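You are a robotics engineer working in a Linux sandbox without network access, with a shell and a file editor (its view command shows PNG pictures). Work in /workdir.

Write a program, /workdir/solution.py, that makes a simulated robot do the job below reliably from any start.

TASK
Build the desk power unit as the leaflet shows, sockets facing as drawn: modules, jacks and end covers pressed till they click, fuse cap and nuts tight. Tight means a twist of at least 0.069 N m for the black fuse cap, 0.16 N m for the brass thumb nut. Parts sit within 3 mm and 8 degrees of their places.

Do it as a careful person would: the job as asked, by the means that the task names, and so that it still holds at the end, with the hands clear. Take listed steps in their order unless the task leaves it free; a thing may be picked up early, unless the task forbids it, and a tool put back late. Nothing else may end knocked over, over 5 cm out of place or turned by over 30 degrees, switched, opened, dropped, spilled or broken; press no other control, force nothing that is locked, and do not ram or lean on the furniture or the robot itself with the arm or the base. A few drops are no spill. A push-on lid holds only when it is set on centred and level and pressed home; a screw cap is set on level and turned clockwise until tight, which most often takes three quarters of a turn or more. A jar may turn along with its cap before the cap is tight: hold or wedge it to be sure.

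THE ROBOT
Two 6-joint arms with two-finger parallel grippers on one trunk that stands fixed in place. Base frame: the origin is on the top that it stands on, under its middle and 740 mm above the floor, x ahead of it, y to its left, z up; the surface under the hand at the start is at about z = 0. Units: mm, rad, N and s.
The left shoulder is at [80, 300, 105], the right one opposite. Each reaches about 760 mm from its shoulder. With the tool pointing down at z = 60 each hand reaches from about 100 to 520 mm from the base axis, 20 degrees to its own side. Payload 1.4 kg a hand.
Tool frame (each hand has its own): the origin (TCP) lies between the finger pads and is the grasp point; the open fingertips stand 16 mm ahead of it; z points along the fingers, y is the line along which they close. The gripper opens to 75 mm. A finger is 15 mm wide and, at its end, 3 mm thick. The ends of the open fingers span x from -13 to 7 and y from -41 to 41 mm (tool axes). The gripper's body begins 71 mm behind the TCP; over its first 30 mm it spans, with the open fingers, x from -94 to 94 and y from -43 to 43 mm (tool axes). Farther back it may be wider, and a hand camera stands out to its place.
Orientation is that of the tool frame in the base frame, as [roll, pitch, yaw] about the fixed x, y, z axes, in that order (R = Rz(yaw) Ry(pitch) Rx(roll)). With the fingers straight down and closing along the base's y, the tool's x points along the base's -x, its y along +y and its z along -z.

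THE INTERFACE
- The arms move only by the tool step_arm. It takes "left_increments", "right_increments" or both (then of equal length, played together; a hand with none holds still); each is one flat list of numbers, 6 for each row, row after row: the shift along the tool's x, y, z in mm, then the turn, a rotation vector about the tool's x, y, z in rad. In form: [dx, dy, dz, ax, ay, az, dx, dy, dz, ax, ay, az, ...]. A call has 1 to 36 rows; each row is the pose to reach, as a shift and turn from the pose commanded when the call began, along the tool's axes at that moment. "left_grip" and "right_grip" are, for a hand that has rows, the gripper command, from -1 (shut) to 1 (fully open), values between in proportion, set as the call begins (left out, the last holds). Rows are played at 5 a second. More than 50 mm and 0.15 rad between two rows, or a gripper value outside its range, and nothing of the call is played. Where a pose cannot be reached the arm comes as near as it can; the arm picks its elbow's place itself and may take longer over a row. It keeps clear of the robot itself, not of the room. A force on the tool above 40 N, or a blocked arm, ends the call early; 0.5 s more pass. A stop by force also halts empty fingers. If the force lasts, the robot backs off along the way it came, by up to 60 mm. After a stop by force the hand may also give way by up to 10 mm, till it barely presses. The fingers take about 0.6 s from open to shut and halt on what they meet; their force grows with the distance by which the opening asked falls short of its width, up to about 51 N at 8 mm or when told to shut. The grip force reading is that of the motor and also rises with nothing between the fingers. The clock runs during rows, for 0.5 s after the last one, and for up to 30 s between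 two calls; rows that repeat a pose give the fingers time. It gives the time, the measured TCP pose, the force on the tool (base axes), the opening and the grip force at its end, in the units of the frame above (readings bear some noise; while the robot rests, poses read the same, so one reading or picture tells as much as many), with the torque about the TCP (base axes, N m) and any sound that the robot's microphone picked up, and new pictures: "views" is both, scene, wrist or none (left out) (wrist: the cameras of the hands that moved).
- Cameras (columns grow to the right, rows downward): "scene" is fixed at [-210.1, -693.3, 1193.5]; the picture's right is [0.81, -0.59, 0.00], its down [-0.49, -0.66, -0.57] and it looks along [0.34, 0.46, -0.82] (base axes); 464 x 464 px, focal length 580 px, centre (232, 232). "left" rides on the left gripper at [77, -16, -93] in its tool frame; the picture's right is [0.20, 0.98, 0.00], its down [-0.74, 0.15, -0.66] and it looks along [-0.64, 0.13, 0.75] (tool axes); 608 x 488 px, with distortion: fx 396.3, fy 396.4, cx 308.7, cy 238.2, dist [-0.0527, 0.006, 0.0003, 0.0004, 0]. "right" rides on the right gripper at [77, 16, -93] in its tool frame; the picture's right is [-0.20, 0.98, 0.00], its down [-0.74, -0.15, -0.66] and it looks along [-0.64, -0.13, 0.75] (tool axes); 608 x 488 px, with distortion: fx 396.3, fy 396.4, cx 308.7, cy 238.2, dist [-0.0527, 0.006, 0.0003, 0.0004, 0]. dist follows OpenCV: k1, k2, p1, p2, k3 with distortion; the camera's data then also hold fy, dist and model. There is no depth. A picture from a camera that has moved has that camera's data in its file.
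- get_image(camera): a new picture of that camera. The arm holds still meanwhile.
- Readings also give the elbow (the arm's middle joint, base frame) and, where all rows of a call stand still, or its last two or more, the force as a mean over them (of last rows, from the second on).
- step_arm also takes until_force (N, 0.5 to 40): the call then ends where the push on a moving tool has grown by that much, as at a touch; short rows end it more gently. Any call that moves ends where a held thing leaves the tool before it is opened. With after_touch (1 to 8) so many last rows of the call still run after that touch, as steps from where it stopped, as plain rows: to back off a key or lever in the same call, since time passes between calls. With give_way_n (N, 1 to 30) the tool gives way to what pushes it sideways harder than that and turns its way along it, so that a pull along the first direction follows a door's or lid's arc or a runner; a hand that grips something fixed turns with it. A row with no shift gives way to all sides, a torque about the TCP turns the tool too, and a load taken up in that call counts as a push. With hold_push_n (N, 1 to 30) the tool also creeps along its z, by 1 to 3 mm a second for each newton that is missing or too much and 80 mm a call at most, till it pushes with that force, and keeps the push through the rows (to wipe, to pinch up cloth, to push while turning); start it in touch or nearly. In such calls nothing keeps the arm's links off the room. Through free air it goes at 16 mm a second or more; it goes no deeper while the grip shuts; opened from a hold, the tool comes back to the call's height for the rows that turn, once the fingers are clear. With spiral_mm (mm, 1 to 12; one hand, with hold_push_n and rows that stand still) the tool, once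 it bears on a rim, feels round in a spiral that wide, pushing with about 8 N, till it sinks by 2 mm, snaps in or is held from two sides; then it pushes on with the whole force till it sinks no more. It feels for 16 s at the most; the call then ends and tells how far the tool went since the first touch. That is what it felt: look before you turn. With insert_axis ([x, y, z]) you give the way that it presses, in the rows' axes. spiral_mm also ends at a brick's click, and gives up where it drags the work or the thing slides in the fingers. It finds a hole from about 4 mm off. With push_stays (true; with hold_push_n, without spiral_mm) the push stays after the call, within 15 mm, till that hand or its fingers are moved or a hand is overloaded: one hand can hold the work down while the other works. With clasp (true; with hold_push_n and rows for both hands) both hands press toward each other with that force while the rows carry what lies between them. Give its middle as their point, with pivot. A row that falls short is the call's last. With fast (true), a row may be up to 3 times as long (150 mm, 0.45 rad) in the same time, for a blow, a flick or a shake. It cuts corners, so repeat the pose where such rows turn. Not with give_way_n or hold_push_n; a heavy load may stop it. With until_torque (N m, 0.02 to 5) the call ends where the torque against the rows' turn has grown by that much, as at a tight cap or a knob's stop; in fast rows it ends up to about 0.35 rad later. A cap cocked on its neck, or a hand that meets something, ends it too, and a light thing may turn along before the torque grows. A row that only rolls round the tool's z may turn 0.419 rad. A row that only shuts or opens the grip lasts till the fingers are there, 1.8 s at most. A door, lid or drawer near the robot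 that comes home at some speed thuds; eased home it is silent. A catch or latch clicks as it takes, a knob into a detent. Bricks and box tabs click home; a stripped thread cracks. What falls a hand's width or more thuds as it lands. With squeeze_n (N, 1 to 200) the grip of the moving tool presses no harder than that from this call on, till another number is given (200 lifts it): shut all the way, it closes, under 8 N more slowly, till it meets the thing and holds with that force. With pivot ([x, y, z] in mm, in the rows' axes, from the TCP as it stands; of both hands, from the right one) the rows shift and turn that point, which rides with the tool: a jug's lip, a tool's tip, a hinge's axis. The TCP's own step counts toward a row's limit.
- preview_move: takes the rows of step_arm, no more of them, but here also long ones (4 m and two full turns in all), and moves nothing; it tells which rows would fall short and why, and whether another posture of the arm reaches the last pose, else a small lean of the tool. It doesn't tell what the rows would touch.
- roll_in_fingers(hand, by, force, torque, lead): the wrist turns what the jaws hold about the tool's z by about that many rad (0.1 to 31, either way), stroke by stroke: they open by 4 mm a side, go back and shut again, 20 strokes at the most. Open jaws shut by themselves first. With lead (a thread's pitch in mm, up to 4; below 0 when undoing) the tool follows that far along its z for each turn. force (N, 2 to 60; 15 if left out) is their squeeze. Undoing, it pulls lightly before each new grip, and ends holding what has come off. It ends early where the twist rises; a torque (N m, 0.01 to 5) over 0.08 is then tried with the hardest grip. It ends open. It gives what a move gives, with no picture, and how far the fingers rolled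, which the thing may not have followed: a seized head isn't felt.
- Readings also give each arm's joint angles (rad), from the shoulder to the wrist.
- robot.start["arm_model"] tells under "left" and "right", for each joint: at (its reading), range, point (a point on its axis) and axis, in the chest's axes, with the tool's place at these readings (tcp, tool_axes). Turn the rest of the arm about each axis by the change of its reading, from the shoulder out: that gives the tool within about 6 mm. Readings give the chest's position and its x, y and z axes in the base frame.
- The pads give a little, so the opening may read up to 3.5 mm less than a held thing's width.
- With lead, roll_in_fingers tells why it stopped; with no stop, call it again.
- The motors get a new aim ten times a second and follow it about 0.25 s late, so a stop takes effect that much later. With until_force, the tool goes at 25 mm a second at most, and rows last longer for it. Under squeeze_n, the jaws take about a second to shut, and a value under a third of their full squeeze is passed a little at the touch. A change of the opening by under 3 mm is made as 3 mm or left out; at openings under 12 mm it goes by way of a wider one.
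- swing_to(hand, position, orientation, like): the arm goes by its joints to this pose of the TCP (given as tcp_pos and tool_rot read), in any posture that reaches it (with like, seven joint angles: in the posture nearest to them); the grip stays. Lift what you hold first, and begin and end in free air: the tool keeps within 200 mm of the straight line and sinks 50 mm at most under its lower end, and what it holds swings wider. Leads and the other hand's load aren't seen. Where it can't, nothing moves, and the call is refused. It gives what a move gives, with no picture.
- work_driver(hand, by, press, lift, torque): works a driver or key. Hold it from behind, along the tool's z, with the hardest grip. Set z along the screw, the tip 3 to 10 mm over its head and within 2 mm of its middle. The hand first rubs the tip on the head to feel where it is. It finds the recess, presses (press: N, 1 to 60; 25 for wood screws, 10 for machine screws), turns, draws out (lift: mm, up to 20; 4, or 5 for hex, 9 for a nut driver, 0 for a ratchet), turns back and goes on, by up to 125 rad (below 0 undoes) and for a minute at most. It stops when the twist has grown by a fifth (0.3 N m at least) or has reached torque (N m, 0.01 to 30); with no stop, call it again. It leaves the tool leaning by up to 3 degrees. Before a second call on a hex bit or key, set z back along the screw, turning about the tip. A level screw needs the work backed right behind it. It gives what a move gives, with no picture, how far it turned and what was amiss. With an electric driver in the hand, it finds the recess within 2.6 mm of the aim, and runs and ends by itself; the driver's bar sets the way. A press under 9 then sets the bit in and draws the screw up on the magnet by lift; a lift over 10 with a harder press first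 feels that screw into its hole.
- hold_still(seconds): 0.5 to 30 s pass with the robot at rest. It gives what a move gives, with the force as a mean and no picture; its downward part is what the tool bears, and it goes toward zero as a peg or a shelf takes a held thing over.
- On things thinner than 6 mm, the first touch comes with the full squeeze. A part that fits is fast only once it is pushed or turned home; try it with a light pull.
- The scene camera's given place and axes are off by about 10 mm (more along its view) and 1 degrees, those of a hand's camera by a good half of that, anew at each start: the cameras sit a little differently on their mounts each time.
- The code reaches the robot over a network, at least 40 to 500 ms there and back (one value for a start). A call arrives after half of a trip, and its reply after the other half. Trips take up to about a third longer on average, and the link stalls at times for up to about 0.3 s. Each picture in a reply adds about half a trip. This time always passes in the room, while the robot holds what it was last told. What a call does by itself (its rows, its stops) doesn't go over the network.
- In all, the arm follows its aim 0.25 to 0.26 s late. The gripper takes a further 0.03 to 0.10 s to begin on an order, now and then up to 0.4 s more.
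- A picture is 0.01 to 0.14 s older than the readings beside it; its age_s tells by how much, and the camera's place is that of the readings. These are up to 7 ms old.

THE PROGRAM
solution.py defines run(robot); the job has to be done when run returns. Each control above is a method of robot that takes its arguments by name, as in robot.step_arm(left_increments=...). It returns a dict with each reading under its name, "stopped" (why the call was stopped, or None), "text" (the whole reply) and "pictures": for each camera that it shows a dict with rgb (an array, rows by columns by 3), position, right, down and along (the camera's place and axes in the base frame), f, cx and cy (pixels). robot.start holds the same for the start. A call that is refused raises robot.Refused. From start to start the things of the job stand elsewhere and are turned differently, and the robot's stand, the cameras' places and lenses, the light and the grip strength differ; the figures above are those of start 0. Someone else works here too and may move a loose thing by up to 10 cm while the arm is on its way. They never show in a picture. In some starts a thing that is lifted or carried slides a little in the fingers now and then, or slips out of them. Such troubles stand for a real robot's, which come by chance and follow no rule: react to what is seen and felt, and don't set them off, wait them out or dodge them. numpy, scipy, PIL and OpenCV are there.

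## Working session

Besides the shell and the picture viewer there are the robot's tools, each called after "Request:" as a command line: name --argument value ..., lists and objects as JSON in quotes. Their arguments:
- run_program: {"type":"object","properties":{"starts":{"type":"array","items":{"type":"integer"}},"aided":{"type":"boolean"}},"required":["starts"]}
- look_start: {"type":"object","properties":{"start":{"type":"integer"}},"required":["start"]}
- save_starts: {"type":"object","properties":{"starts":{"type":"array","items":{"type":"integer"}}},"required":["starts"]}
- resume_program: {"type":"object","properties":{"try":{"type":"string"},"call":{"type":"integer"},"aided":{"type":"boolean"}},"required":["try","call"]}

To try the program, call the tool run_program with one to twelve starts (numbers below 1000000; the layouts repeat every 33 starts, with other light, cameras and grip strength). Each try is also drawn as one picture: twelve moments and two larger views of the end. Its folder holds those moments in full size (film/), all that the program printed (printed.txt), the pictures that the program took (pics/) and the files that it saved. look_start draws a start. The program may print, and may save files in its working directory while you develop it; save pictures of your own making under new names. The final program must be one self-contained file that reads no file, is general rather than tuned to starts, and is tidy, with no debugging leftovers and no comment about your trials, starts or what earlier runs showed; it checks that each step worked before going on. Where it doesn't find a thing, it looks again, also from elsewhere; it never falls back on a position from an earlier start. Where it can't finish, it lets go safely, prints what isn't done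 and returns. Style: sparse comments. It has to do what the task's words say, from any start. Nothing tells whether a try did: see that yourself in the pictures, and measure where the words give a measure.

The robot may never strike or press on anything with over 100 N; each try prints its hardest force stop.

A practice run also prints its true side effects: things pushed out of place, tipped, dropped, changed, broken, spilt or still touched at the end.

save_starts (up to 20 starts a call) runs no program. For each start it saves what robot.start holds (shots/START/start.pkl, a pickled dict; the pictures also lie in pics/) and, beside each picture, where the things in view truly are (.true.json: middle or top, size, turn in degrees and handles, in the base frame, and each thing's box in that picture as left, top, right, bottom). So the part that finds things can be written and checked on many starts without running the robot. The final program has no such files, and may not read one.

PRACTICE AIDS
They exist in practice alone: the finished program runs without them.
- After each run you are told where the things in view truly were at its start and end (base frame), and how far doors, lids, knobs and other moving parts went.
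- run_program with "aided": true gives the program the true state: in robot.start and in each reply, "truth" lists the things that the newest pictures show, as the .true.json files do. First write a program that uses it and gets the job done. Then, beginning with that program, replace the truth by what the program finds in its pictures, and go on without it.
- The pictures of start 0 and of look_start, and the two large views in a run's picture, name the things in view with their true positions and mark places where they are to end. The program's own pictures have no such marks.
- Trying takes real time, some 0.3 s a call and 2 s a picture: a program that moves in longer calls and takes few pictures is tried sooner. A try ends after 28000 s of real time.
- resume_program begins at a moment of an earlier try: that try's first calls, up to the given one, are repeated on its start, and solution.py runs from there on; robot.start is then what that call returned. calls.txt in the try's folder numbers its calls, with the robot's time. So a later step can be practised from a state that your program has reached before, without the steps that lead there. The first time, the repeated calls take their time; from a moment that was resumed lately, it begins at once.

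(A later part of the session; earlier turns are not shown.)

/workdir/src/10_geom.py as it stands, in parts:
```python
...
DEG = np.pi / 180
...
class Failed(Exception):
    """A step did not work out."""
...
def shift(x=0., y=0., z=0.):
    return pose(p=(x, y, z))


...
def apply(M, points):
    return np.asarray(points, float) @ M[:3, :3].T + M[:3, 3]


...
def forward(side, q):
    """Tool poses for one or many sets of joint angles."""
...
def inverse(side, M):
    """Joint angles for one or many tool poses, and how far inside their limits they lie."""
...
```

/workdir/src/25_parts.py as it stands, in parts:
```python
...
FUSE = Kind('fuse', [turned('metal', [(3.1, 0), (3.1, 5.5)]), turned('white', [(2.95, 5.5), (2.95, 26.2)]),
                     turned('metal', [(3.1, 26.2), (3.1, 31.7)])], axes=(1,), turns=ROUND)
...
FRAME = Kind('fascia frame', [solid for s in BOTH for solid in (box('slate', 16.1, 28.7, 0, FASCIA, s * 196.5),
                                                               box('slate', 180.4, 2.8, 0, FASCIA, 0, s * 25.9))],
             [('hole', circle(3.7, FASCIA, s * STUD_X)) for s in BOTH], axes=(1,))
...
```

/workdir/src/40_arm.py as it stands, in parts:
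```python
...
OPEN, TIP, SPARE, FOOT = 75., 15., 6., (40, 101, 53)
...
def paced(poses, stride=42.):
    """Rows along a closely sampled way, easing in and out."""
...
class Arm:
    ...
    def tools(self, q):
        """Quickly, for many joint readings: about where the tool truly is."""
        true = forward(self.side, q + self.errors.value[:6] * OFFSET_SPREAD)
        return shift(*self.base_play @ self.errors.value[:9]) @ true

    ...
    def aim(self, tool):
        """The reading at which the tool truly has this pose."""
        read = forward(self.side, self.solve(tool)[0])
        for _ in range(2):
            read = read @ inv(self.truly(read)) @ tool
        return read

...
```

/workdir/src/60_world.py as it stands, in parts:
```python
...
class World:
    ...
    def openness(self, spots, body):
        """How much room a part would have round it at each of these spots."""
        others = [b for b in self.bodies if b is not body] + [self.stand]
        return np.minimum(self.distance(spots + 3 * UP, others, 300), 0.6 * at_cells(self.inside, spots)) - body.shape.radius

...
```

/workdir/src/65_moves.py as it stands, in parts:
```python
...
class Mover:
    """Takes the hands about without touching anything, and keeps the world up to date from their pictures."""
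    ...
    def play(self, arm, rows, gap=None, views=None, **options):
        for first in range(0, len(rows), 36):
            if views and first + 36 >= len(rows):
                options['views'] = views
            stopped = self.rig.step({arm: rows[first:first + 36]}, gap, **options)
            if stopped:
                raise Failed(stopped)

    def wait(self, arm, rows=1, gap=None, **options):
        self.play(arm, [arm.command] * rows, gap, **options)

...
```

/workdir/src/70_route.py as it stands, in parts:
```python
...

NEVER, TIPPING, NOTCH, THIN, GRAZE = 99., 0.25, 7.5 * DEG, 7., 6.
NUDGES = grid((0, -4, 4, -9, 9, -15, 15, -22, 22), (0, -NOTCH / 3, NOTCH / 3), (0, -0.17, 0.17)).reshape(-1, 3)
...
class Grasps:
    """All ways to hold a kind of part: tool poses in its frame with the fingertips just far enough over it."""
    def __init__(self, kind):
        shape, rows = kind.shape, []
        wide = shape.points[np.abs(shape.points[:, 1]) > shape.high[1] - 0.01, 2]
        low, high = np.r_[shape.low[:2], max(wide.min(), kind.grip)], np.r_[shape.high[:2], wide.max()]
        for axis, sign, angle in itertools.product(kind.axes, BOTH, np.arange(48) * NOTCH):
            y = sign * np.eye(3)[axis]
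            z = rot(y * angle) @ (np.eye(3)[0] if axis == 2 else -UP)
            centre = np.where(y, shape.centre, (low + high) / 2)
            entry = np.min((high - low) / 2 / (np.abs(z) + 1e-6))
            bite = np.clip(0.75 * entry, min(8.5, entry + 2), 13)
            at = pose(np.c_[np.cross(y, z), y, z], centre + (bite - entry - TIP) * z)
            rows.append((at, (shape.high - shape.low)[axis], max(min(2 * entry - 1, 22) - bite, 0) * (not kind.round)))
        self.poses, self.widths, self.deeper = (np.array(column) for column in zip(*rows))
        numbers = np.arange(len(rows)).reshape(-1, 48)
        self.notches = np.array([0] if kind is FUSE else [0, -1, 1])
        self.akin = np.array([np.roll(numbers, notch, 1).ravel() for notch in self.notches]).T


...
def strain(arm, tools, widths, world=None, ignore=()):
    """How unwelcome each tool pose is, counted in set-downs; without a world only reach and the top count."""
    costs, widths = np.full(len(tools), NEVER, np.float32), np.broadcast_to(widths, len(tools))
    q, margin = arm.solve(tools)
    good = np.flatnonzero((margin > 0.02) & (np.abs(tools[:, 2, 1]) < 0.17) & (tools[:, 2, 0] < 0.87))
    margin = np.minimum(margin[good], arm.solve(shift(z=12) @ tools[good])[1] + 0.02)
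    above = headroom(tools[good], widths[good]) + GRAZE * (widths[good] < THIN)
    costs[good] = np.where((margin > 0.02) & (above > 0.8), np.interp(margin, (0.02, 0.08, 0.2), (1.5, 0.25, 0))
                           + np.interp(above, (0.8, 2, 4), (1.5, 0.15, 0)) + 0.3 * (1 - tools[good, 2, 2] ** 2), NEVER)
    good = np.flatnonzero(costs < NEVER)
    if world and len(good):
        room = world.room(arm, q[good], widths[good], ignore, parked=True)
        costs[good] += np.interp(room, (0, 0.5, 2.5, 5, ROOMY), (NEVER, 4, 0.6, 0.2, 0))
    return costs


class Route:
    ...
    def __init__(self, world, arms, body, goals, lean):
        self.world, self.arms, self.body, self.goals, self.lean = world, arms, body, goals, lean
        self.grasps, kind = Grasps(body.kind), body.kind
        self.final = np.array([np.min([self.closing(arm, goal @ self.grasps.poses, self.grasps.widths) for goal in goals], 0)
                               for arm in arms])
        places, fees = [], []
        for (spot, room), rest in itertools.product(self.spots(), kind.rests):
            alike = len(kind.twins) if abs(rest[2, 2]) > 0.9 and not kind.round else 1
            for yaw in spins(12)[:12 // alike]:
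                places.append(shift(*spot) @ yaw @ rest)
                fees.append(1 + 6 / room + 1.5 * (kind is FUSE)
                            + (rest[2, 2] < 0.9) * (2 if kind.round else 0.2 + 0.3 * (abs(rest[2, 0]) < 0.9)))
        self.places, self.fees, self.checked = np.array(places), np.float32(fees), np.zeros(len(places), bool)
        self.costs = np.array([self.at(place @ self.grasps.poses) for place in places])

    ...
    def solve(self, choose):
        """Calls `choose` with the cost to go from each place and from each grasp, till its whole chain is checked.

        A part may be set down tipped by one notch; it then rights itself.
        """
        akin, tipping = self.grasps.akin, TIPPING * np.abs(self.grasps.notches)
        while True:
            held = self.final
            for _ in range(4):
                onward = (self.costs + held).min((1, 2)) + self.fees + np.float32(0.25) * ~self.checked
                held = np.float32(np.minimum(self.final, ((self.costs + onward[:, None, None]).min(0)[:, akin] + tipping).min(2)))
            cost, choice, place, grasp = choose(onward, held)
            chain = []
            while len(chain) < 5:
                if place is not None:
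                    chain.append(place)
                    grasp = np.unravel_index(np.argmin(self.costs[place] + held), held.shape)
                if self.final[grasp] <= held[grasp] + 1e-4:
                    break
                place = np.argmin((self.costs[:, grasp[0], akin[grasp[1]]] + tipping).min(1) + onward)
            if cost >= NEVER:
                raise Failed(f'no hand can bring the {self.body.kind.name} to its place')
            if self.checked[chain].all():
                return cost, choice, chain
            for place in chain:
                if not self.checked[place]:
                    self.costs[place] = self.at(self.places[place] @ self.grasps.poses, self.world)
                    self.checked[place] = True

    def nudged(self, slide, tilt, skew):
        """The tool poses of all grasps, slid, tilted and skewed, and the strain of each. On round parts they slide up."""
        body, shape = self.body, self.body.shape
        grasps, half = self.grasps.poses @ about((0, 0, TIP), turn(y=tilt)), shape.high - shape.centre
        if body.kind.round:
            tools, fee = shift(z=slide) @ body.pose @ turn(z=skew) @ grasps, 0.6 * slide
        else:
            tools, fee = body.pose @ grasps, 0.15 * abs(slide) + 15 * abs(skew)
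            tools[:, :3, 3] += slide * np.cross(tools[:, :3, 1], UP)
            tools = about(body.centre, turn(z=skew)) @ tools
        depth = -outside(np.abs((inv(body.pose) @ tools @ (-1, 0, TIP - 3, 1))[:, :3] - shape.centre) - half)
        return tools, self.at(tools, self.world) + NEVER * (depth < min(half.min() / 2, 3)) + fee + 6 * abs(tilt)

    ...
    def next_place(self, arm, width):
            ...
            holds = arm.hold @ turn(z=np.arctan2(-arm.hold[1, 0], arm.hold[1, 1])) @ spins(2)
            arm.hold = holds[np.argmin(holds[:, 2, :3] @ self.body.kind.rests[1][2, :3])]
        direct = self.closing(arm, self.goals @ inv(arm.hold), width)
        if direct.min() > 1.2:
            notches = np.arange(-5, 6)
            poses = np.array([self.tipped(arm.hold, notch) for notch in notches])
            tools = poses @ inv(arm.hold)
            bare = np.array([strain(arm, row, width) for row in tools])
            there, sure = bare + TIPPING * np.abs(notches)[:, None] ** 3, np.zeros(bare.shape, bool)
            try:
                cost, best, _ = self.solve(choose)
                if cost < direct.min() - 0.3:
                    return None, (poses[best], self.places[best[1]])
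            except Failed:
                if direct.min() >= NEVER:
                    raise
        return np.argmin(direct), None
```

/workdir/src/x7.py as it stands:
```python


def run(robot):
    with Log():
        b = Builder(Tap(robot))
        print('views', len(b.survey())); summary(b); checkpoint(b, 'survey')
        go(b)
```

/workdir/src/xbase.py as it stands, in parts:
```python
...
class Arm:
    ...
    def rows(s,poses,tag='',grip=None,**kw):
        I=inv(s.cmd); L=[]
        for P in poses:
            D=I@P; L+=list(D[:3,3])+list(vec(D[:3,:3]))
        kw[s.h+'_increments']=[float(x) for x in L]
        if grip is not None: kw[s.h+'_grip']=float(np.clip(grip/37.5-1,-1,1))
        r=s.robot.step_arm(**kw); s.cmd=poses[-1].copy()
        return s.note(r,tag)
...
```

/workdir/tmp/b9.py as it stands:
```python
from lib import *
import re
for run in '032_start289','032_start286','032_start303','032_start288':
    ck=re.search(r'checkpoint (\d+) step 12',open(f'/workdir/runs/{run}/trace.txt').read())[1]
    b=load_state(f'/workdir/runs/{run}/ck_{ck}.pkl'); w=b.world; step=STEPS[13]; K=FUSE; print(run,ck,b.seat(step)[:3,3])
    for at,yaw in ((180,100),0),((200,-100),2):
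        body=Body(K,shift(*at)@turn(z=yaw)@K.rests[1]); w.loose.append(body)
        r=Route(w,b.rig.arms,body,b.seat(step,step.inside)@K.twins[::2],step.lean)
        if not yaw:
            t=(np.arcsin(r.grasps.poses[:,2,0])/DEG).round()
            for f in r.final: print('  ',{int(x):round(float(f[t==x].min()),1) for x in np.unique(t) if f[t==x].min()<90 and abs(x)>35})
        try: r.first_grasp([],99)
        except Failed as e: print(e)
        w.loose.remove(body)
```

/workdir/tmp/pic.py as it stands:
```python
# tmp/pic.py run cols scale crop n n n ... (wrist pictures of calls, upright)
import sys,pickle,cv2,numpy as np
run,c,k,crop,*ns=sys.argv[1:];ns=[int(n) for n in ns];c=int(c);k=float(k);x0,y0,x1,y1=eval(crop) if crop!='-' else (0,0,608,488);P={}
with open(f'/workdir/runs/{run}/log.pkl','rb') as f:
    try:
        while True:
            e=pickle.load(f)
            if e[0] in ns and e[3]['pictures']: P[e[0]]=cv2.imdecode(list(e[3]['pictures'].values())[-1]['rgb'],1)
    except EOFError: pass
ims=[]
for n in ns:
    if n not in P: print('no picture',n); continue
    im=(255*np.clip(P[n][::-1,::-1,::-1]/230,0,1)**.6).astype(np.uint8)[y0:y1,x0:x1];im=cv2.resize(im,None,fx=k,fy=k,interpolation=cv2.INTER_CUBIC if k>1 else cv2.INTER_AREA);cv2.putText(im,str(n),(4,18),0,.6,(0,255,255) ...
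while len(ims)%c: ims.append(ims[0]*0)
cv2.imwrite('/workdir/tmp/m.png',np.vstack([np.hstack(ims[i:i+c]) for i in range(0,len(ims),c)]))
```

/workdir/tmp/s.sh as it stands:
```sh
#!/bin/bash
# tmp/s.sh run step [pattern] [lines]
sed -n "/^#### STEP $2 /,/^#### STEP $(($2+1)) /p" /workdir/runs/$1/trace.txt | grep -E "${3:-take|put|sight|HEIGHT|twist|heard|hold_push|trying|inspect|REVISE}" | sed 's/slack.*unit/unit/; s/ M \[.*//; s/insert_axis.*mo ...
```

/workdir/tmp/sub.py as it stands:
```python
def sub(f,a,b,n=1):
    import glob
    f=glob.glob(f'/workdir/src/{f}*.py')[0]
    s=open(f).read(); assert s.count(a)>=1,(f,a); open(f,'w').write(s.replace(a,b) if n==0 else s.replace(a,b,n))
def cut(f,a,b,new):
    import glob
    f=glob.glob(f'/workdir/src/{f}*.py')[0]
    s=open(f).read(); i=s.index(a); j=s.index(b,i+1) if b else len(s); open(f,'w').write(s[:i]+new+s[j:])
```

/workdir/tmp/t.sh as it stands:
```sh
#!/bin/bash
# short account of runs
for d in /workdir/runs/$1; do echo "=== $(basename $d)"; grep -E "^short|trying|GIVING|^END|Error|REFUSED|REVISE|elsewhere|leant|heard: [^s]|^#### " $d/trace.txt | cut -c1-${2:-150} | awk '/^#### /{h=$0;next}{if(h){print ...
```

```bash
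cd /workdir && grep -v "look \|glide\|travel" runs/035_start286/trace.txt | cut -c1-140 | uniq | head -50
```

```text
resume /workdir/runs/032_start286/ck_380.pkl 0.8
 take fuse at [ 478. -304.   21.] up 1.0 right tilt 7 w 6 cost 0.5 via []
  381 inspect fuse True [-0.01 -0.    0.    0.    0.   -0.19] fuse 1.08
  384 wait (5, 0) {'squeeze_n': 15} moved [ 0.1 -0.3 -0.4] gap 5.2 17.6 F [0.1, -0.1, 0.5]
  385 load gap -1.1 sup 0.88 moved [-0.25 -0.45 -0.09 -0.01 -0.03 -0.  ]
  387 wait (5, 30) {} moved [-0.1  0.4  0.2] gap 30.4 0.0 F [-0.6, 0.9, 0.7]
  388 wait (5, 0) {} moved [-0.   0.   0.2] gap 0.0 45.9 F [0.1, -0.2, 0.6]
== checkpoint 389 dropped t=1034.8 cpu=3 mem=131
#### STEP 13 fuse
  390 REVISE +fuse[ 162. -157.    3.]
 take fuse at [ 162. -157.    3.] up 0.0 right tilt 8 w 6 cost 13.2 via [[246.0, -468.0]]
  391 inspect fuse True [ 0.    0.05  0.01  0.2   0.   -0.  ] fuse 1.14
  395 wait (5, 0) {'squeeze_n': 15} moved [ 2.3  0.4 -0. ] gap 5.2 19.1 F [-0.1, 1.3, 12.6]
  396 load gap -1.1 sup 0.85 moved [-0.08 -0.39 -0.03  0.01  0.08 -0.03]
 put [ 246. -468.    3.] up 0.0 tipped 0 tilt 8
  397 load gap -1.1 sup 0.88 moved [ 0.1  -0.07  0.02  0.01 -0.02 -0.01]
 take fuse at [ 260. -461.    3.] up 0.0 right tilt 35 w 6 cost 5.2 via [[160.0, 100.0]]
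  401 inspect fuse True [ 0.   -0.05 -0.01 -0.12  0.    0.  ] fuse 1.3
trying again: the right hand does not get down to the fuse
 take fuse at [ 260. -462.    3.] up 0.0 right tilt 35 w 6 cost 6.2 via [[160.0, 100.0]]
  405 inspect fuse True [ 0.   -0.17 -0.01 -0.55  0.    0.  ] fuse 1.28
trying again: the right hand does not get down to the fuse
 take fuse at [ 260. -462.    3.] up 0.0 right tilt 35 w 6 cost 7.2 via [[160.0, 100.0]]
  409 inspect fuse True [ 0.    0.07 -0.01  0.18  0.   -0.  ] fuse 1.3
trying again: the right hand does not get down to the fuse
 take fuse at [ 260. -463.    3.] up 0.0 right tilt 35 w 6 cost 8.2 via [[160.0, 100.0]]
  413 inspect fuse True [ 0.   -0.01 -0.01 -0.02  0.    0.  ] fuse 1.27
trying again: the right hand does not get down to the fuse
 take fuse at [ 260. -462.    3.] up 0.0 right tilt 35 w 6 cost 9.2 via [[160.0, 100.0]]
  417 inspect fuse True [ 0.   -0.01 -0.01 -0.02  0.    0.  ] fuse 1.25
trying again: the right hand does not get down to the fuse
 take fuse at [ 260. -463.    3.] up 0.0 right tilt 35 w 6 cost 10.2 via [[160.0, 100.0]]
  421 inspect fuse True [ 0.    0.05  0.    0.14  0.   -0.  ] fuse 1.3
trying again: the right hand does not get down to the fuse
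 take fuse at [ 260. -463.    3.] up 0.0 right tilt 35 w 6 cost 11.2 via [[160.0, 100.0]]
  425 inspect fuse True [ 0.   -0.    0.01 -0.01  0.    0.  ] fuse 1.33
trying again: the right hand does not get down to the fuse
 take fuse at [ 260. -463.    3.] up 0.0 right tilt 35 w 6 cost 12.2 via [[160.0, 100.0]]
  429 inspect fuse True [ 0.    0.38 -0.    1.33  0.   -0.  ] fuse 1.3
trying again: the right hand does not get down to the fuse
 take fuse at [ 260. -463.    3.] up 0.0 right tilt 35 w 6 cost 13.2 via [[160.0, 100.0]]
  433 inspect fuse True [ 0.   -0.35  0.01 -0.99  0.    0.  ] fuse 1.28
trying again: the right hand does not get down to the fuse
 take fuse at [ 260. -463.    3.] up 0.0 right tilt -8 w 6 cost 13.2 via [[246.0, -468.0]]
  437 inspect fuse True [ 0.    0.09  0.03  0.28  0.   -0.  ] fuse 1.09
  440 wait (5, 0) {'squeeze_n': 15} moved [-1.6  1.3 -0.1] gap 5.2 17.3 F [1.8, 2.8, 14.8]
  441 load gap -1.1 sup 0.92 moved [ 0.21 -0.73  0.05  0.   -0.05 -0.04]
 put [ 246. -468.    3.] up 0.0 tipped 0 tilt -7
  442 load gap -1.1 sup 0.92 moved [0.07 0.01 0.01 0.01 0.01 0.01]
 take fuse at [ 261. -461.    3.] up 0.0 right tilt -30 w 6 cost 13.5 via [[246.0, -468.0]]
```

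```bash
cd /workdir && awk '$1+0>=392 && $1+0<=394 || $1+0>=402 && $1+0<=404 || $1+0>=438 && $1+0<=439|| $1+0>=447 && $1+0<=452' runs/035_start286/trace.txt | cut -c1-140; python3 tmp/pic.py 035_start286 3 1.6 190,170,440,370 396 401 441
```

```text
  392 glide [ 161.1 -157.4   18.2] miss [-1.  -1.2  2.1] [-0. -0.  0.] F [-2.8, 1.5, 8.4]
  393 glide [ 161.3 -157.1   18. ] miss [-0.7 -0.8  2. ] [-0.2  0.   0. ] F [-3.5, 1.8, 10.2]
  394 glide [ 161.6 -157.    17.8] miss [-0.4 -0.7  1.8] [-0.5  0.1 -0. ] F [-3.9, 1.8, 14.7]
  402 glide [ 265.3 -459.3   21.8] miss [-1.  -0.8  8. ] [-0.9  0.9  0.5] F [4.8, 3.4, 9.7]
  404 glide [ 264.6 -459.8  107.8] miss [ 0.2 -0.3 -2.8] [0.4 0.2 0. ] F [-0.4, -1.0, -0.9]
  438 glide [ 259. -463.   19.] miss [ 0.1 -0.9  3. ] [ 0.  -0.   0.3] F [1.4, -0.9, 10.3]
  439 glide [ 259.  -462.6   18.7] miss [ 0.1 -0.4  2.7] [-0.5 -0.1 -0. ] F [1.3, -0.8, 14.2]
  447 glide [ 255.  -463.4   17.8] miss [-0.2  0.4  3.4] [-0.1 -0.2 -0.4] F [-2.1, -0.4, 15.4]
  448 wait (5, 0) {'squeeze_n': 15} moved [ 0.8  0.2 -0.1] gap 5.2 18.8 F [-3.2, -2.2, 15.4]
  449 glide [ 256.1 -463.4   61.2] miss [ 0.3 -0.2 -1.6] [-0.   0.1  0.1] F [-1.0, -0.8, -1.0]
  449 load gap -1.1 sup 0.86 moved [ 0.02 -0.53 -0.   -0.   -0.05 -0.  ]
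  450 travel r [ 254. -463.   57.] miss [-0.9 -0.2 -1.1]
  450 load gap -1.1 sup 0.86 moved [-0.    0.02 -0.01  0.   -0.04  0.  ]
  450 look r slack [ 0.8 -0.1 -1.4 -0.   0.  -0.3] unit 0.82 [282.9 -53.4 -89.8]
  451 glide [ 254.1 -462.9   18.5] miss [-0.8 -0.5  0.4] [ 0.1 -0.   0.1] F [-1.1, 0.5, 3.4]
```

View /workdir/tmp/m.png

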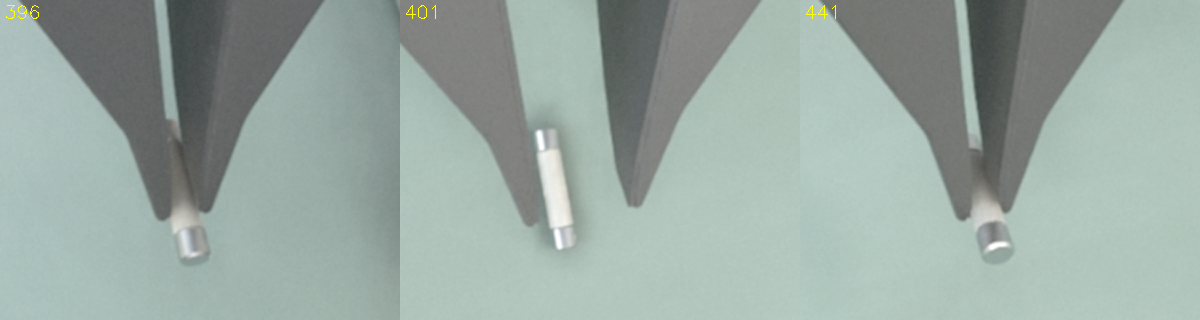

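```bash
cd /workdir/tmp && python3 - <<'E'
from sub import *
sub('70'," + GRAZE * (widths[good] < THIN)\n","\n")
sub('70',"NEVER, TIPPING, NOTCH, THIN, GRAZE = 99., 0.25, 7.5 * DEG, 7., 6.","NEVER, TIPPING, NOTCH = 99., 0.25, 7.5 * DEG")
sub('70',"NEVER * (depth < min(half.min() / 2, 3))","NEVER * (depth < 3) * (body.kind is not FUSE)")
sub('70',"""            rows.append((at, (shape""","""            if kind is FUSE and abs(z[0]) > 0.7:
                beyond = apply(at, [(-11, 0, TIP), (7, 0, TIP)])[:, 0] * np.sign(z[0])
                at = shift((1.6 - beyond.max()) * np.sign(z[0])) @ at
            rows.append((at, (shape""")
E
python3 b9.py | grep -v '{'; cd ..; echo '/workdir/runs/035_start286/ck_389.pkl' > tmp/resume.txt; echo 14 > tmp/last.txt; ./mk x8; head -3 runs/035_start286/calls.txt
```

```text
032_start289 470 [285.33 295.04  26.7 ]
 take fuse at [180. 100.   3.] up 0.0 left tilt 5 w 6 cost 11.4 via [[216.0, 500.0]]
 take fuse at [ 200. -100.    3.] up 0.0 left tilt -45 w 6 cost 5.8 via []
032_start286 380 [282.43  93.92  26.7 ]
 take fuse at [180. 100.   3.] up 0.0 left tilt 5 w 6 cost 9.8 via [[168.0, 114.0]]
 take fuse at [ 200. -100.    3.] up 0.0 left tilt -45 w 6 cost 4.2 via []
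032_start303 375 [233.83 145.2   26.7 ]
 take fuse at [180. 100.   3.] up 0.0 left tilt 5 w 6 cost 9.6 via [[308.0, 326.0]]
no hand can bring the fuse to its place
032_start288 418 [283.38 195.85  26.7 ]
 take fuse at [180. 100.   3.] up 0.0 left tilt 5 w 6 cost 11.3 via [[274.0, 432.0]]
 take fuse at [ 200. -100.    3.] up 0.0 left tilt -45 w 6 cost 5.6 via []
1 1.7 s step_arm
2 3.3 s step_arm
3 5.3 s step_arm
```

Request:
resume_program --try "035_start286" --call 389

```text
start 286: the program ran to its end; ended at 1171 s after 49 calls; force stops 0; side effects: none; picture: runs/036_start286/film.png
truly, at the start (base frame, mm): cartridge fuse middle [477.0, -304.0, 21.0], turned -124.0 degrees; fascia frame middle [389.0, -52.0, 9.0], turned -90.0 degrees; black switch module middle [182.0, 168.0, 22.0], turned -70.0 degrees; yellow fuse module middle [233.0, 320.0, 23.0], turned -54.0 degrees; white socket module middle [296.0, 395.0, 20.0], turned -86.0 degrees; white socket module middle [380.0, 218.0, 20.0], turned -69.0 degrees; white socket module middle [449.0, 252.0, 20.0], turned -88.0 degrees; red socket module middle [471.0, 34.0, 20.0], turned -41.0 degrees; grey charger module middle [491.0, 398.0, 11.0], turned 123.0 degrees; black data module middle [192.0, -356.0, 20.0], turned 141.0 degrees; blue number module middle [481.0, -507.0, 11.0], turned 170.0 degrees; blue data jack middle [559.0, -322.0, 7.0], turned -151.0 degrees; green data jack middle [137.0, -94.0, 7.0], turned -109.0 degrees; orange data jack middle [458.0, -141.0, 7.0], turned 71.0 degrees; purple data jack middle [329.0, -372.0, 7.0], turned -144.0 degrees; black fuse cap middle [275.0, -320.0, 10.0], turned 4.0 degrees
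truly, at the end (base frame, mm): cartridge fuse middle [283.0, 94.0, 43.0], turned -161.0 degrees; fascia frame middle [389.0, -52.0, 9.0], turned -90.0 degrees; black switch module middle [284.0, 117.0, 28.0], turned -91.0 degrees; yellow fuse module middle [284.0, 94.0, 29.0], turned -90.0 degrees; white socket module middle [284.0, 15.0, 26.0], turned -91.0 degrees; white socket module middle [284.0, 60.0, 26.0], turned -90.0 degrees; white socket module middle [284.0, -30.0, 26.0], turned -91.0 degrees; red socket module middle [284.0, -75.0, 26.0], turned -90.0 degrees; grey charger module middle [284.0, -108.0, 26.0], turned -90.0 degrees; black data module middle [284.0, -165.0, 26.0], turned -90.0 degrees; blue number module middle [284.0, -221.0, 26.0], turned -90.0 degrees; blue data jack middle [284.0, -134.0, 42.0], turned -90.0 degrees; green data jack middle [284.0, -155.0, 42.0], turned 90.0 degrees; orange data jack middle [284.0, -176.0, 42.0], turned 89.0 degrees; purple data jack middle [284.0, -197.0, 42.0], turned 89.0 degrees; black fuse cap middle [275.0, -320.0, 10.0], turned 4.0 degrees
```

```bash
cd /workdir && grep -v "look \|travel" runs/036_start286/trace.txt | cut -c1-140 | uniq | head -60
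```

```text
resume /workdir/runs/035_start286/ck_389.pkl 0.4
#### STEP 13 fuse
  390 REVISE +fuse[ 162. -157.    3.]
 take fuse at [ 162. -157.    3.] up 0.0 right tilt -35 w 6 cost 6.4 via []
  391 inspect fuse True [ 0.   -0.04  0.11 -0.15  0.    0.  ] fuse 1.09
  392 glide [ 162.9 -165.8   18.4] miss [-0.7 -0.9  0.3] [ 0.   0.1 -0.3] F [-1.3, 0.6, 0.5]
  393 glide [ 163.1 -164.8   17.7] miss [-0.5  0.  -0.4] [ 0.1 -0.  -0.1] F [0.8, 0.1, 0.8]
  394 wait (5, 0) {'squeeze_n': 15} moved [-0.1  0.6 -0.4] gap 5.2 18.8 F [1.0, -0.3, 0.3]
  395 glide [ 162.7 -162.8   61.3] miss [-0.3  1.5 -1. ] [ 0.1 -0.   0.3] F [-0.4, -0.6, -1.4]
  395 load gap -1.1 sup 0.88 moved [-0.11 -0.27 -0.03 -0.05  0.24 -0.08]
 put [140. -60.   0.] up 1.0 tipped 15 tilt 40
  396 load gap -1.1 sup 0.81 moved [-0.04  0.09  0.01  0.    0.2  -0.  ]
  397 glide [145.5 -69.6  28.2] miss [-0.6  0.5  1.5] [ 0.   0.3 -0. ] F [-0.2, 0.3, 2.1]
  399 glide [145.4 -69.8  75. ] miss [0.2 0.  0.5] [-0.   0.  -0.1] F [1.1, 1.6, -0.1]
 take fuse at [139. -60.  16.] up 1.0 left tilt 0 w 6 cost 0.0 via []
  401 inspect fuse False [-0.18 -1.78  0.    0.    0.   -1.03] end cover 1.27
  402 REVISE +fuse[133. -49.   3.]
 take fuse at [133. -49.   3.] up 0.0 left tilt 5 w 6 cost 9.8 via [[168.0, 114.0]]
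  403 inspect fuse True [ 0.    0.08  0.01  0.21  0.   -0.  ] fuse 1.19
  404 glide [132.2 -49.9  18.9] miss [-0.1 -0.4  1. ] [-0.5 -0.1 -0.1] F [-0.1, -0.7, 3.5]
  405 wait (5, 0) {'squeeze_n': 15} moved [0.4 0.3 0. ] gap 5.2 19.0 F [0.3, 4.3, 3.7]
  406 glide [133.5 -50.7  61.2] miss [ 0.9 -1.1 -2.7] [-0.1  0.   0. ] F [-0.3, -0.6, -0.4]
  406 load gap -1.1 sup 0.84 moved [-0.25  0.66 -0.08 -0.01  0.13  0.04]
 put [176. 100.   3.] up 0.0 tipped 0 tilt 5
  407 load gap -1.1 sup 0.91 moved [-0.18  0.04 -0.07 -0.    0.1   0.01]
  408 glide [159.2  99.   20.6] miss [-1.6 -0.3  1.5] [-0.2 -0.  -0. ] F [0.0, 0.8, 1.5]
  410 glide [157.   98.4  66.5] miss [-1.1 -0.4  0.6] [0.1 0.  0.1] F [0.1, -0.2, -1.9]
 take fuse at [158. 100.   3.] up 0.0 left tilt -42 w 6 cost 4.6 via []
  411 inspect fuse True [ 0.   -0.19 -0.6  -0.93  0.    0.  ] fuse 0.99
  412 glide [152.6  99.   18.4] miss [-0.5  0.   0.8] [-0.3 -0.1 -0. ] F [-2.3, 2.3, 5.8]
  413 wait (5, 0) {'squeeze_n': 15} moved [ 1.3 -0.6 -0.1] gap 5.2 17.7 F [-4.3, -2.1, 3.9]
  414 glide [154.   99.2  62.4] miss [ 0.1  0.7 -0.9] [-0.2 -0.2 -0.1] F [-0.2, 1.6, -0.9]
  414 load gap -1.1 sup 0.78 moved [-1.69  0.9  -0.69  0.16 -0.25  0.17]
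 put [440. 320.   0.] up 1.0 tipped 8 tilt 40
  415 load gap -1.1 sup 0.82 moved [-0.01  0.12 -0.02 -0.07  0.11 -0.07]
  416 glide [433.  309.7  28.4] miss [ 0.  -0.2  1.6] [-0.4  0.1 -0.1] F [1.0, 0.8, 1.0]
  418 glide [433.1 309.4  73.4] miss [-0.3 -0.6 -0.5] [ 0.1  0.1 -0.1] F [-0.9, 0.7, -1.4]
 take fuse at [440. 320.  16.] up 1.0 left tilt 0 w 6 cost 0.0 via []
  419 inspect fuse True [-0.    0.02  0.    0.    0.    2.14] fuse 0.71
  420 glide [438.6 319.3  36.2] miss [ 0.1 -0.4  1.4] [-0.2 -0.   0.1] F [2.6, 0.2, 1.5]
  421 glide [438.4 319.1  35.9] miss [-0.1 -0.6  1.1] [-0.2  0.   0.1] F [0.3, 0.3, 0.8]
  422 glide [438.2 319.7  34.5] miss [-0.3  0.  -0.3] [-0.1  0.1  0.2] F [1.6, -0.2, 0.5]
  423 wait (5, 0) {'squeeze_n': 15} moved [0.6 0.2 0.2] gap 5.2 18.8 F [-0.4, -0.6, 0.0]
  424 glide [440.4 320.   77.9] miss [ 1.6  0.1 -1.8] [-0.  0.  0.] F [-1.4, 0.0, -0.9]
  424 load gap -1.1 sup 0.92 moved [ 0.3   0.67  0.1  -0.03 -0.   -0.  ]
  425 load gap -1.1 sup 0.87 moved [ 0.16 -0.2   0.05 -0.01  0.05 -0.  ]
  425 sight [ 2.1  2.1 39.7] tilt [-0.4 -0.6]
  426 glide [281.5  93.   88.3] miss [ 0.4  0.7 -1.5] [-0.2  0.1  0.1] F [1.4, -1.3, 0.0]
  426 load gap -1.1 sup 0.93 moved [ 0.05  0.08  0.01 -0.01  0.05 -0.  ]
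  426 sight [ 0.2 -0.2 26.8] tilt [ 0.  -0.1]
  427 glide [281.7  91.7  89.7] miss [ 0.4 -0.7 -0.2] [-0.1 -0.1  0.2] F [-0.6, 1.5, -1.1]
  427 load gap -1.1 sup 0.94 moved [ 0.04  0.    0.    0.    0.05 -0.  ]
  427 sight [-0.4 -0.7 27.9] tilt [0.1 0.1]
  428 glide [282.2  92.1  88.9] miss [ 0.9 -0.3  0.6] [-0.1 -0.1  0.3] F [0.5, -0.7, 1.9]
  429 glide [281.3  91.9  88. ] miss [-0.1 -0.5 -0.3] [-0.  0. -0.] F [2.0, -0.9, 0.3]
  430 glide [281.   92.1  82.2] miss [-0.4 -0.2 -0.2] [-0.  -0.1  0. ] F [1.9, -1.6, 0.6]
  431 glide [280.6  92.6  78. ] miss [-0.7  0.3 -0.9] [ 0. -0. -0.] F [2.1, -1.3, 1.1]
  432 wait () {'views': 'wrist'} moved [0. 0. 0.] gap 5.2 18.6 F [1.0, -1.4, 1.1]
  432 load gap -1.1 sup 0.97 moved [-0.05 -0.14 -0.02  0.05  0.03 -0.  ]
  432 sight [ 0.3  0.7 16.6] tilt [-0.1 -0. ]
```

```bash
cd /workdir/tmp && python3 - <<'E'
from sub import *
sub('70',"""        self.notches = np.array([0] if kind is FUSE else [0, -1, 1])
        self.akin = np.array([np.roll(numbers, notch, 1).ravel() for notch in self.notches]).T
""","""        self.akin = np.array([np.roll(numbers, notch, 1).ravel() for notch in (0, -1, 1)]).T
""")
sub('70',"NEVER, TIPPING, NOTCH = 99., 0.25, 7.5 * DEG","NEVER, NOTCH = 99., 7.5 * DEG")
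sub('70',"TIPPING * np.abs(self.grasps.notches)","self.tipping * np.array([0, 1, 1])")
sub('70',"TIPPING * np.abs(notches)","self.tipping * np.abs(notches)")
sub('70',"""        self.grasps, kind = Grasps(body.kind), body.kind
""","""        kind = body.kind
        self.grasps, self.tipping = Grasps(kind), 1. if kind is FUSE else 0.25
""")
E
cd ..; cat > src/x11.py <<'E'


_travel0, _dropped, _rng = Mover.travel, set(), np.random.default_rng(5)
def _clumsy(self, arm, tool, *a, **k):
    key = len(self.world.built)
    if arm.held and key not in _dropped and _rng.random() < 0.7:
        way = self.way(arm, inverse(arm.side, arm.aim(tool))[0])
        spots = (arm.tools(way) @ arm.hold @ np.r_[arm.held.shape.centre, 1])[:, :3] * (1, 1, 0)
        ok = np.flatnonzero(self.world.openness(spots, arm.held) > 12)
        if arm.held.kind is FRAME: ok = [1, 2]
        if len(ok):
            _dropped.add(key)
            self.play(arm, paced([arm.command, *forward(arm.side, way[:_rng.choice(ok) + 1])]))
            print('leant: forced drop at', (arm.tool @ arm.hold)[:3, 3].round())
            self.wait(arm, 4, min(self.width + 15, 75)); self.wait(arm, 5, 0)
            raise Failed('the held thing left the tool')
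    return _travel0(self, arm, tool, *a, **k)
Mover.travel = _clumsy
E
cat src/x7.py >> src/x11.py; ./mk x11; tar czf bak/src_037.tgz src tmp/*.py
```

```text
(no output)
```

Request:
run_program --starts '[300,302,312,315]'

```text
start 300: the program ran to its end; ended at 2672 s after 811 calls; force stops 0; side effects: none; picture: runs/037_start300/film.png
truly, at the start (base frame, mm): cartridge fuse middle [537.0, -167.0, 21.0], turned -92.0 degrees; fascia frame middle [385.0, 60.0, 9.0], turned 88.0 degrees; black switch module middle [477.0, 169.0, 11.0], turned 136.0 degrees; yellow fuse module middle [203.0, 347.0, 23.0], turned -61.0 degrees; white socket module middle [146.0, 438.0, 20.0], turned -118.0 degrees; white socket module middle [363.0, 327.0, 20.0], turned -14.0 degrees; white socket module middle [340.0, 482.0, 20.0], turned -67.0 degrees; red socket module middle [530.0, 367.0, 20.0], turned -19.0 degrees; black data module middle [320.0, -356.0, 20.0], turned 2.0 degrees; blue number module middle [153.0, -112.0, 11.0], turned -60.0 degrees; blue data jack middle [584.0, -263.0, 7.0], turned -150.0 degrees; purple data jack middle [144.0, 73.0, 7.0], turned -16.0 degrees; black fuse cap middle [241.0, -263.0, 10.0], turned -135.0 degrees; brass thumb nut middle [411.0, -241.0, 7.0], turned -6.0 degrees; black end cover middle [313.0, 392.0, 20.0], turned -62.0 degrees; brass thumb nut middle [466.0, -384.0, 7.0], turned -38.0 degrees
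truly, at the end (base frame, mm): fascia frame middle [385.0, 60.0, 9.0], turned 88.0 degrees; black switch module middle [284.0, 267.0, 28.0], turned -90.0 degrees; yellow fuse module middle [284.0, 244.0, 29.0], turned -90.0 degrees; white socket module middle [284.0, 121.0, 26.0], turned -90.0 degrees; white socket module middle [284.0, 211.0, 26.0], turned -90.0 degrees; white socket module middle [284.0, 166.0, 26.0], turned -90.0 degrees; red socket module middle [284.0, 76.0, 26.0], turned -90.0 degrees; grey charger module middle [284.0, 42.0, 26.0], turned -90.0 degrees; black data module middle [284.0, -15.0, 26.0], turned -90.0 degrees; blue number module middle [284.0, -71.0, 26.0], turned 91.0 degrees; blue data jack middle [284.0, 17.0, 42.0], turned -92.0 degrees; green data jack middle [284.0, -4.0, 42.0], turned 89.0 degrees; orange data jack middle [284.0, -25.0, 42.0], turned 90.0 degrees; black fuse cap middle [241.0, -263.0, 10.0], turned -135.0 degrees; brass thumb nut middle [411.0, -241.0, 7.0], turned -6.0 degrees; black end cover middle [313.0, 392.0, 20.0], turned -62.0 degrees

start 302: the program ran to its end; ended at 1662 s after 413 calls; force stops 0; side effects: none; picture: runs/037_start302/film.png
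truly, at the start (base frame, mm): cartridge fuse middle [526.0, -274.0, 21.0], turned -106.0 degrees; fascia frame middle [454.0, 1.0, 9.0], turned 87.0 degrees; black switch module middle [194.0, 253.0, 22.0], turned -81.0 degrees; yellow fuse module middle [254.0, 328.0, 23.0], turned -78.0 degrees; white socket module middle [200.0, 469.0, 20.0], turned -84.0 degrees; white socket module middle [382.0, 270.0, 20.0], turned -71.0 degrees; white socket module middle [273.0, 424.0, 20.0], turned -79.0 degrees; red socket module middle [502.0, 274.0, 20.0], turned 21.0 degrees; grey charger module middle [324.0, 511.0, 11.0], turned -9.0 degrees; black data module middle [173.0, -107.0, 20.0], turned -66.0 degrees; blue number module middle [298.0, -288.0, 11.0], turned 155.0 degrees; blue data jack middle [232.0, -308.0, 7.0], turned -94.0 degrees; green data jack middle [383.0, -359.0, 7.0], turned -8.0 degrees; orange data jack middle [223.0, -255.0, 7.0], turned 101.0 degrees; purple data jack middle [360.0, -167.0, 7.0], turned 38.0 degrees; black fuse cap middle [279.0, -378.0, 10.0], turned -142.0 degrees
truly, at the end (base frame, mm): fascia frame middle [454.0, 1.0, 9.0], turned 87.0 degrees; white socket module middle [284.0, 66.0, 26.0], turned -91.0 degrees; white socket module middle [374.0, 241.0, 20.0], turned -74.0 degrees; red socket module middle [502.0, 274.0, 20.0], turned 21.0 degrees; grey charger module middle [324.0, 511.0, 11.0], turned -9.0 degrees; black data module middle [173.0, -107.0, 20.0], turned -66.0 degrees; blue number module middle [298.0, -288.0, 11.0], turned 155.0 degrees; blue data jack middle [232.0, -308.0, 7.0], turned -94.0 degrees; green data jack middle [383.0, -359.0, 7.0], turned -8.0 degrees; orange data jack middle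 [223.0, -255.0, 7.0], turned 101.0 degrees; purple data jack middle [360.0, -167.0, 7.0], turned 38.0 degrees; black fuse cap middle [279.0, -378.0, 10.0], turned -142.0 degrees; brass thumb nut middle [355.0, -55.0, 7.0], turned 110.0 degrees; black end cover middle [356.0, 413.0, 9.0], turned 180.0 degrees; brass thumb nut middle [520.0, -389.0, 7.0], turned -144.0 degrees; black end cover middle [504.0, 378.0, 9.0], turned -157.0 degrees

start 312: the program ran to its end; ended at 2851 s after 1025 calls; force stops 0; side effects: none; picture: runs/037_start312/film.png
truly, at the start (base frame, mm): cartridge fuse middle [394.0, -322.0, 21.0], turned -93.0 degrees; fascia frame middle [369.0, 75.0, 9.0], turned -90.0 degrees; black switch module middle [472.0, 192.0, 11.0], turned 15.0 degrees; yellow fuse module middle [162.0, 370.0, 23.0], turned -60.0 degrees; white socket module middle [288.0, 336.0, 20.0], turned -87.0 degrees; white socket module middle [262.0, 486.0, 20.0], turned -122.0 degrees; red socket module middle [547.0, 335.0, 20.0], turned 105.0 degrees; grey charger module middle [361.0, 445.0, 20.0], turned -68.0 degrees; black data module middle [210.0, -250.0, 20.0], turned 33.0 degrees; blue number module middle [208.0, -453.0, 11.0], turned 99.0 degrees; blue data jack middle [377.0, -178.0, 7.0], turned 174.0 degrees; green data jack middle [452.0, -206.0, 7.0], turned 113.0 degrees; purple data jack middle [523.0, -402.0, 7.0], turned -179.0 degrees; black fuse cap middle [221.0, -338.0, 10.0], turned 138.0 degrees; brass thumb nut middle [64.0, -66.0, 7.0], turned 93.0 degrees; black end cover middle [524.0, 406.0, 9.0], turned -75.0 degrees
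truly, at the end (base frame, mm): fascia frame middle [283.0, 49.0, 37.0], turned -90.0 degrees; black switch module middle [283.0, 217.0, 28.0], turned 89.0 degrees; yellow fuse module middle [283.0, 194.0, 29.0], turned 89.0 degrees; white socket module middle [283.0, 70.0, 26.0], turned -90.0 degrees; white socket module middle [283.0, 115.0, 26.0], turned -90.0 degrees; white socket module middle [283.0, 160.0, 26.0], turned -90.0 degrees; red socket module middle [283.0, 25.0, 26.0], turned -90.0 degrees; grey charger module middle [283.0, -8.0, 26.0], turned 90.0 degrees; blue number module middle [283.0, -121.0, 26.0], turned -89.0 degrees; black fuse cap middle [283.0, 194.0, 56.0], turned -85.0 degrees; brass thumb nut middle [283.0, -150.0, 52.0], turned -113.0 degrees; black end cover middle [284.0, -175.0, 26.0], turned -89.0 degrees; brass thumb nut middle [282.0, 245.0, 52.0], turned 166.0 degrees; black end cover middle [282.0, 271.0, 26.0], turned 90.0 degrees; drilled wooden block middle [394.0, -322.0, 8.0], turned -93.0 degrees; power unit housing middle [283.0, 48.0, 27.0], turned -90.0 degrees

start 315: the program ran to its end; ended at 1332 s after 512 calls; force stops 0; side effects: none; picture: runs/037_start315/film.png
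truly, at the start (base frame, mm): cartridge fuse middle [459.0, -430.0, 21.0], turned -95.0 degrees; fascia frame middle [403.0, -148.0, 9.0], turned -87.0 degrees; black switch module middle [128.0, -15.0, 11.0], turned 117.0 degrees; yellow fuse module middle [287.0, 195.0, 23.0], turned -93.0 degrees; white socket module middle [253.0, 265.0, 20.0], turned -61.0 degrees; white socket module middle [235.0, 139.0, 20.0], turned -85.0 degrees; red socket module middle [493.0, -54.0, 20.0], turned 13.0 degrees; grey charger module middle [275.0, 385.0, 11.0], turned -50.0 degrees; black data module middle [232.0, -471.0, 20.0], turned -96.0 degrees; blue number module middle [601.0, -425.0, 11.0], turned 92.0 degrees; blue data jack middle [82.0, -467.0, 7.0], turned 97.0 degrees; green data jack middle [144.0, -454.0, 7.0], turned 8.0 degrees; orange data jack middle [488.0, -330.0, 7.0], turned -130.0 degrees; purple data jack middle [120.0, -363.0, 7.0], turned -144.0 degrees; black fuse cap middle [364.0, -504.0, 10.0], turned -101.0 degrees; brass thumb nut middle [551.0, -609.0, 7.0], turned -26.0 degrees
truly, at the end (base frame, mm): fascia frame middle [403.0, -148.0, 9.0], turned -87.0 degrees; black switch module middle [284.0, 17.0, 28.0], turned -91.0 degrees; yellow fuse module middle [284.0, -6.0, 29.0], turned -90.0 degrees; white socket module middle [284.0, -84.0, 26.0], turned -90.0 degrees; white socket module middle [284.0, -129.0, 26.0], turned -89.0 degrees; white socket module middle [284.0, -39.0, 26.0], turned -90.0 degrees; red socket module middle [284.0, -174.0, 26.0], turned -90.0 degrees; grey charger module middle [284.0, -208.0, 26.0], turned 89.0 degrees; black data module middle [284.0, -264.0, 26.0], turned -90.0 degrees; blue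 number module middle [284.0, -321.0, 26.0], turned 90.0 degrees; blue data jack middle [284.0, -233.0, 42.0], turned 92.0 degrees; green data jack middle [284.0, -254.0, 42.0], turned -90.0 degrees; orange data jack middle [284.0, -275.0, 42.0], turned -90.0 degrees; purple data jack middle [120.0, -363.0, 7.0], turned -144.0 degrees; black fuse cap middle [364.0, -504.0, 10.0], turned -101.0 degrees; brass thumb nut middle [551.0, -609.0, 7.0], turned -26.0 degrees
```

```bash
cd /workdir && cat > tmp/u.sh <<'E'
#!/bin/bash
/workdir/tmp/t.sh "$1" ${2:-130} | grep -v "REVISE\|forced drop\|again: the held thing left\|heard: thud\|^short" | awk '/^####/{h=$0;next}{if(h && $0 !~ /^END|^===/){print h};h="";print}' | uniq -c | sed 's/^ *1 //'
E
chmod +x tmp/u.sh; tmp/u.sh '037*'; grep -c "forced drop" runs/037*/trace.txt
```

```text
=== 037_start300
#### STEP 10 green jack
trying again: the green jack is nowhere to be seen
#### STEP 13 fuse
      6 trying again: the fuse is nowhere to be seen
      2 trying again: the fuse is nowhere to be seen
      2 trying again: the fuse is nowhere to be seen
GIVING UP the fuse is nowhere to be seen
END built 13 t=2671.9
=== 037_start302
#### STEP 4 white socket
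     11 trying again: the white socket is nowhere to be seen
GIVING UP the white socket is nowhere to be seen
END built 4 t=1661.8
=== 037_start312
#### STEP 13 fuse
trying again: the fuse is nowhere to be seen
END built 20 t=2851.4
=== 037_start315
#### STEP 12 purple jack
     11 trying again: the right hand fell short
GIVING UP the right hand fell short
END built 12 t=1332.2
runs/037_start300/trace.txt:11
runs/037_start302/trace.txt:2
runs/037_start312/trace.txt:17
runs/037_start315/trace.txt:10
```

```bash
cd /workdir && tmp/s.sh 037_start315 12 . 12 150; tmp/s.sh 037_start302 4 'take|forced|REV|insp|again' 8 150;  tmp/s.sh 037_start300 13 'take|forced|REV|insp|again' 8 150; tmp/s.sh 037_start300 10 'take|forced|REV|insp|again' 8 150; tmp/s.sh 037_start312 13 'take|forced|REV|insp|again' 10 150
```

```text
#### STEP 12 purple jack
 take purple jack at [ 118. -364. 7.] up 0.0 right tilt 30 w 17 cost 5.4 via [[152.0, -553.0], [160.0, -540.0]]
 474 travel r [ 145. -371. 63.] miss [ 1. -1.3 0.5]
 474 look r unit 0.00 [ 282.1 -151.7 -90.2]
 474 inspect purple jack True [ 0. 0.05 -0.01 0.18 -0. -0. ] purple jack 1.32
 [475] right hand out of reach, approached as far as the arm can: row 5 (row 5: the arm would meet the robot's body; short by 3.0 mm and 0.0 rad)
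trying again: the right hand fell short
 477 glide [ 168.9 -389.5 102.3] miss [ 0.4 1.8 -2.2] [ 0. 0.1 -0.1] F [-2.7, -0.2, -1.0]
 take purple jack at [ 118. -363. 7.] up 0.0 right tilt 30 w 17 cost 5.9 via [[152.0, -553.0], [160.0, -540.0]]
 478 travel r [ 144. -372. 64.] miss [-1.1 -1.6 1.6]
 478 look r unit 0.00 [ 282.1 -151.7 -90.2]
 478 inspect purple jack True [ 0. -0. -0. 0. 0. -0.] purple jack 1.3
 132 REVISE -charger module[325. 512. 11.] +charger module[325. 512. 11.]
 138 REVISE -charger module[324. 512. 11.] +charger module[324. 512. 11.]
 139 REVISE -number module[ 296. -288. 11.] +number module[ 297. -288. 11.]
 143 REVISE -charger module[324. 511. 11.] +charger module[324. 512. 11.]
 146 REVISE -charger module[324. 511. 11.] +charger module[324. 512. 11.]
trying again: the white socket is nowhere to be seen
 155 REVISE -charger module[380. 229. 20.] +charger module[380. 229. 20.]
 157 REVISE -charger module[324. 512. 11.] +charger module[325. 511. 11.]
 take fuse at [ 537. -167. 21.] up 1.0 right tilt -15 w 6 cost 2.8 via [[140.0, -60.0]]
 535 inspect fuse True [-0.01 0.01 0. 0. 0. 0.99] fuse 1.17
 take fuse at [140. -60. 16.] up 1.0 left tilt 0 w 6 cost 0.0 via []
 544 inspect fuse True [0.01 0.02 0. 0. 0. 1.03] fuse 0.84
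leant: forced drop at [141. -62. 80.]
trying again: the held thing left the tool
trying again: the fuse is nowhere to be seen
trying again: the fuse is nowhere to be seen
 take green jack at [ 205. -197. 7.] up 0.0 left tilt -45 w 17 cost 1.9 via [[200.0, 500.0]]
 375 inspect green jack True [ 0. -0. 0.01 -0.01 0. 0. ] green jack 0.42
 375 REVISE -green jack[ 205. -197. 7.]
 378 REVISE +green jack[ 205. -196. 7.]
 take green jack at [ 205. -196. 7.] up 0.0 left tilt -45 w 17 cost 2.9 via [[200.0, 500.0]]
 380 inspect green jack True [ 0. 0.01 0. 0.02 0. -0. ] green jack 0.43
 380 REVISE -green jack[ 205. -197. 7.]
trying again: the green jack is nowhere to be seen
 take fuse at [ 393. -320. 21.] up 1.0 right tilt 7 w 6 cost 2.8 via [[140.0, 20.0]]
 503 inspect fuse True [-0.04 -0.02 0. 0. 0. 0.79] fuse 1.16
 take fuse at [141. 20. 16.] up 1.0 left tilt 0 w 6 cost 0.0 via []
 512 inspect fuse True [-0.01 -0.01 0. 0. 0. -1.62] fuse 0.89
leant: forced drop at [149. 26. 81.]
trying again: the held thing left the tool
 533 REVISE -thumb nut[ 322. -300. 7.] +thumb nut[ 322. -300. 7.]
trying again: the fuse is nowhere to be seen
 548 REVISE +fuse[150. 26. 16.]
 take fuse at [150. 26. 16.] up 1.0 left tilt 0 w 6 cost 0.0 via []
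```

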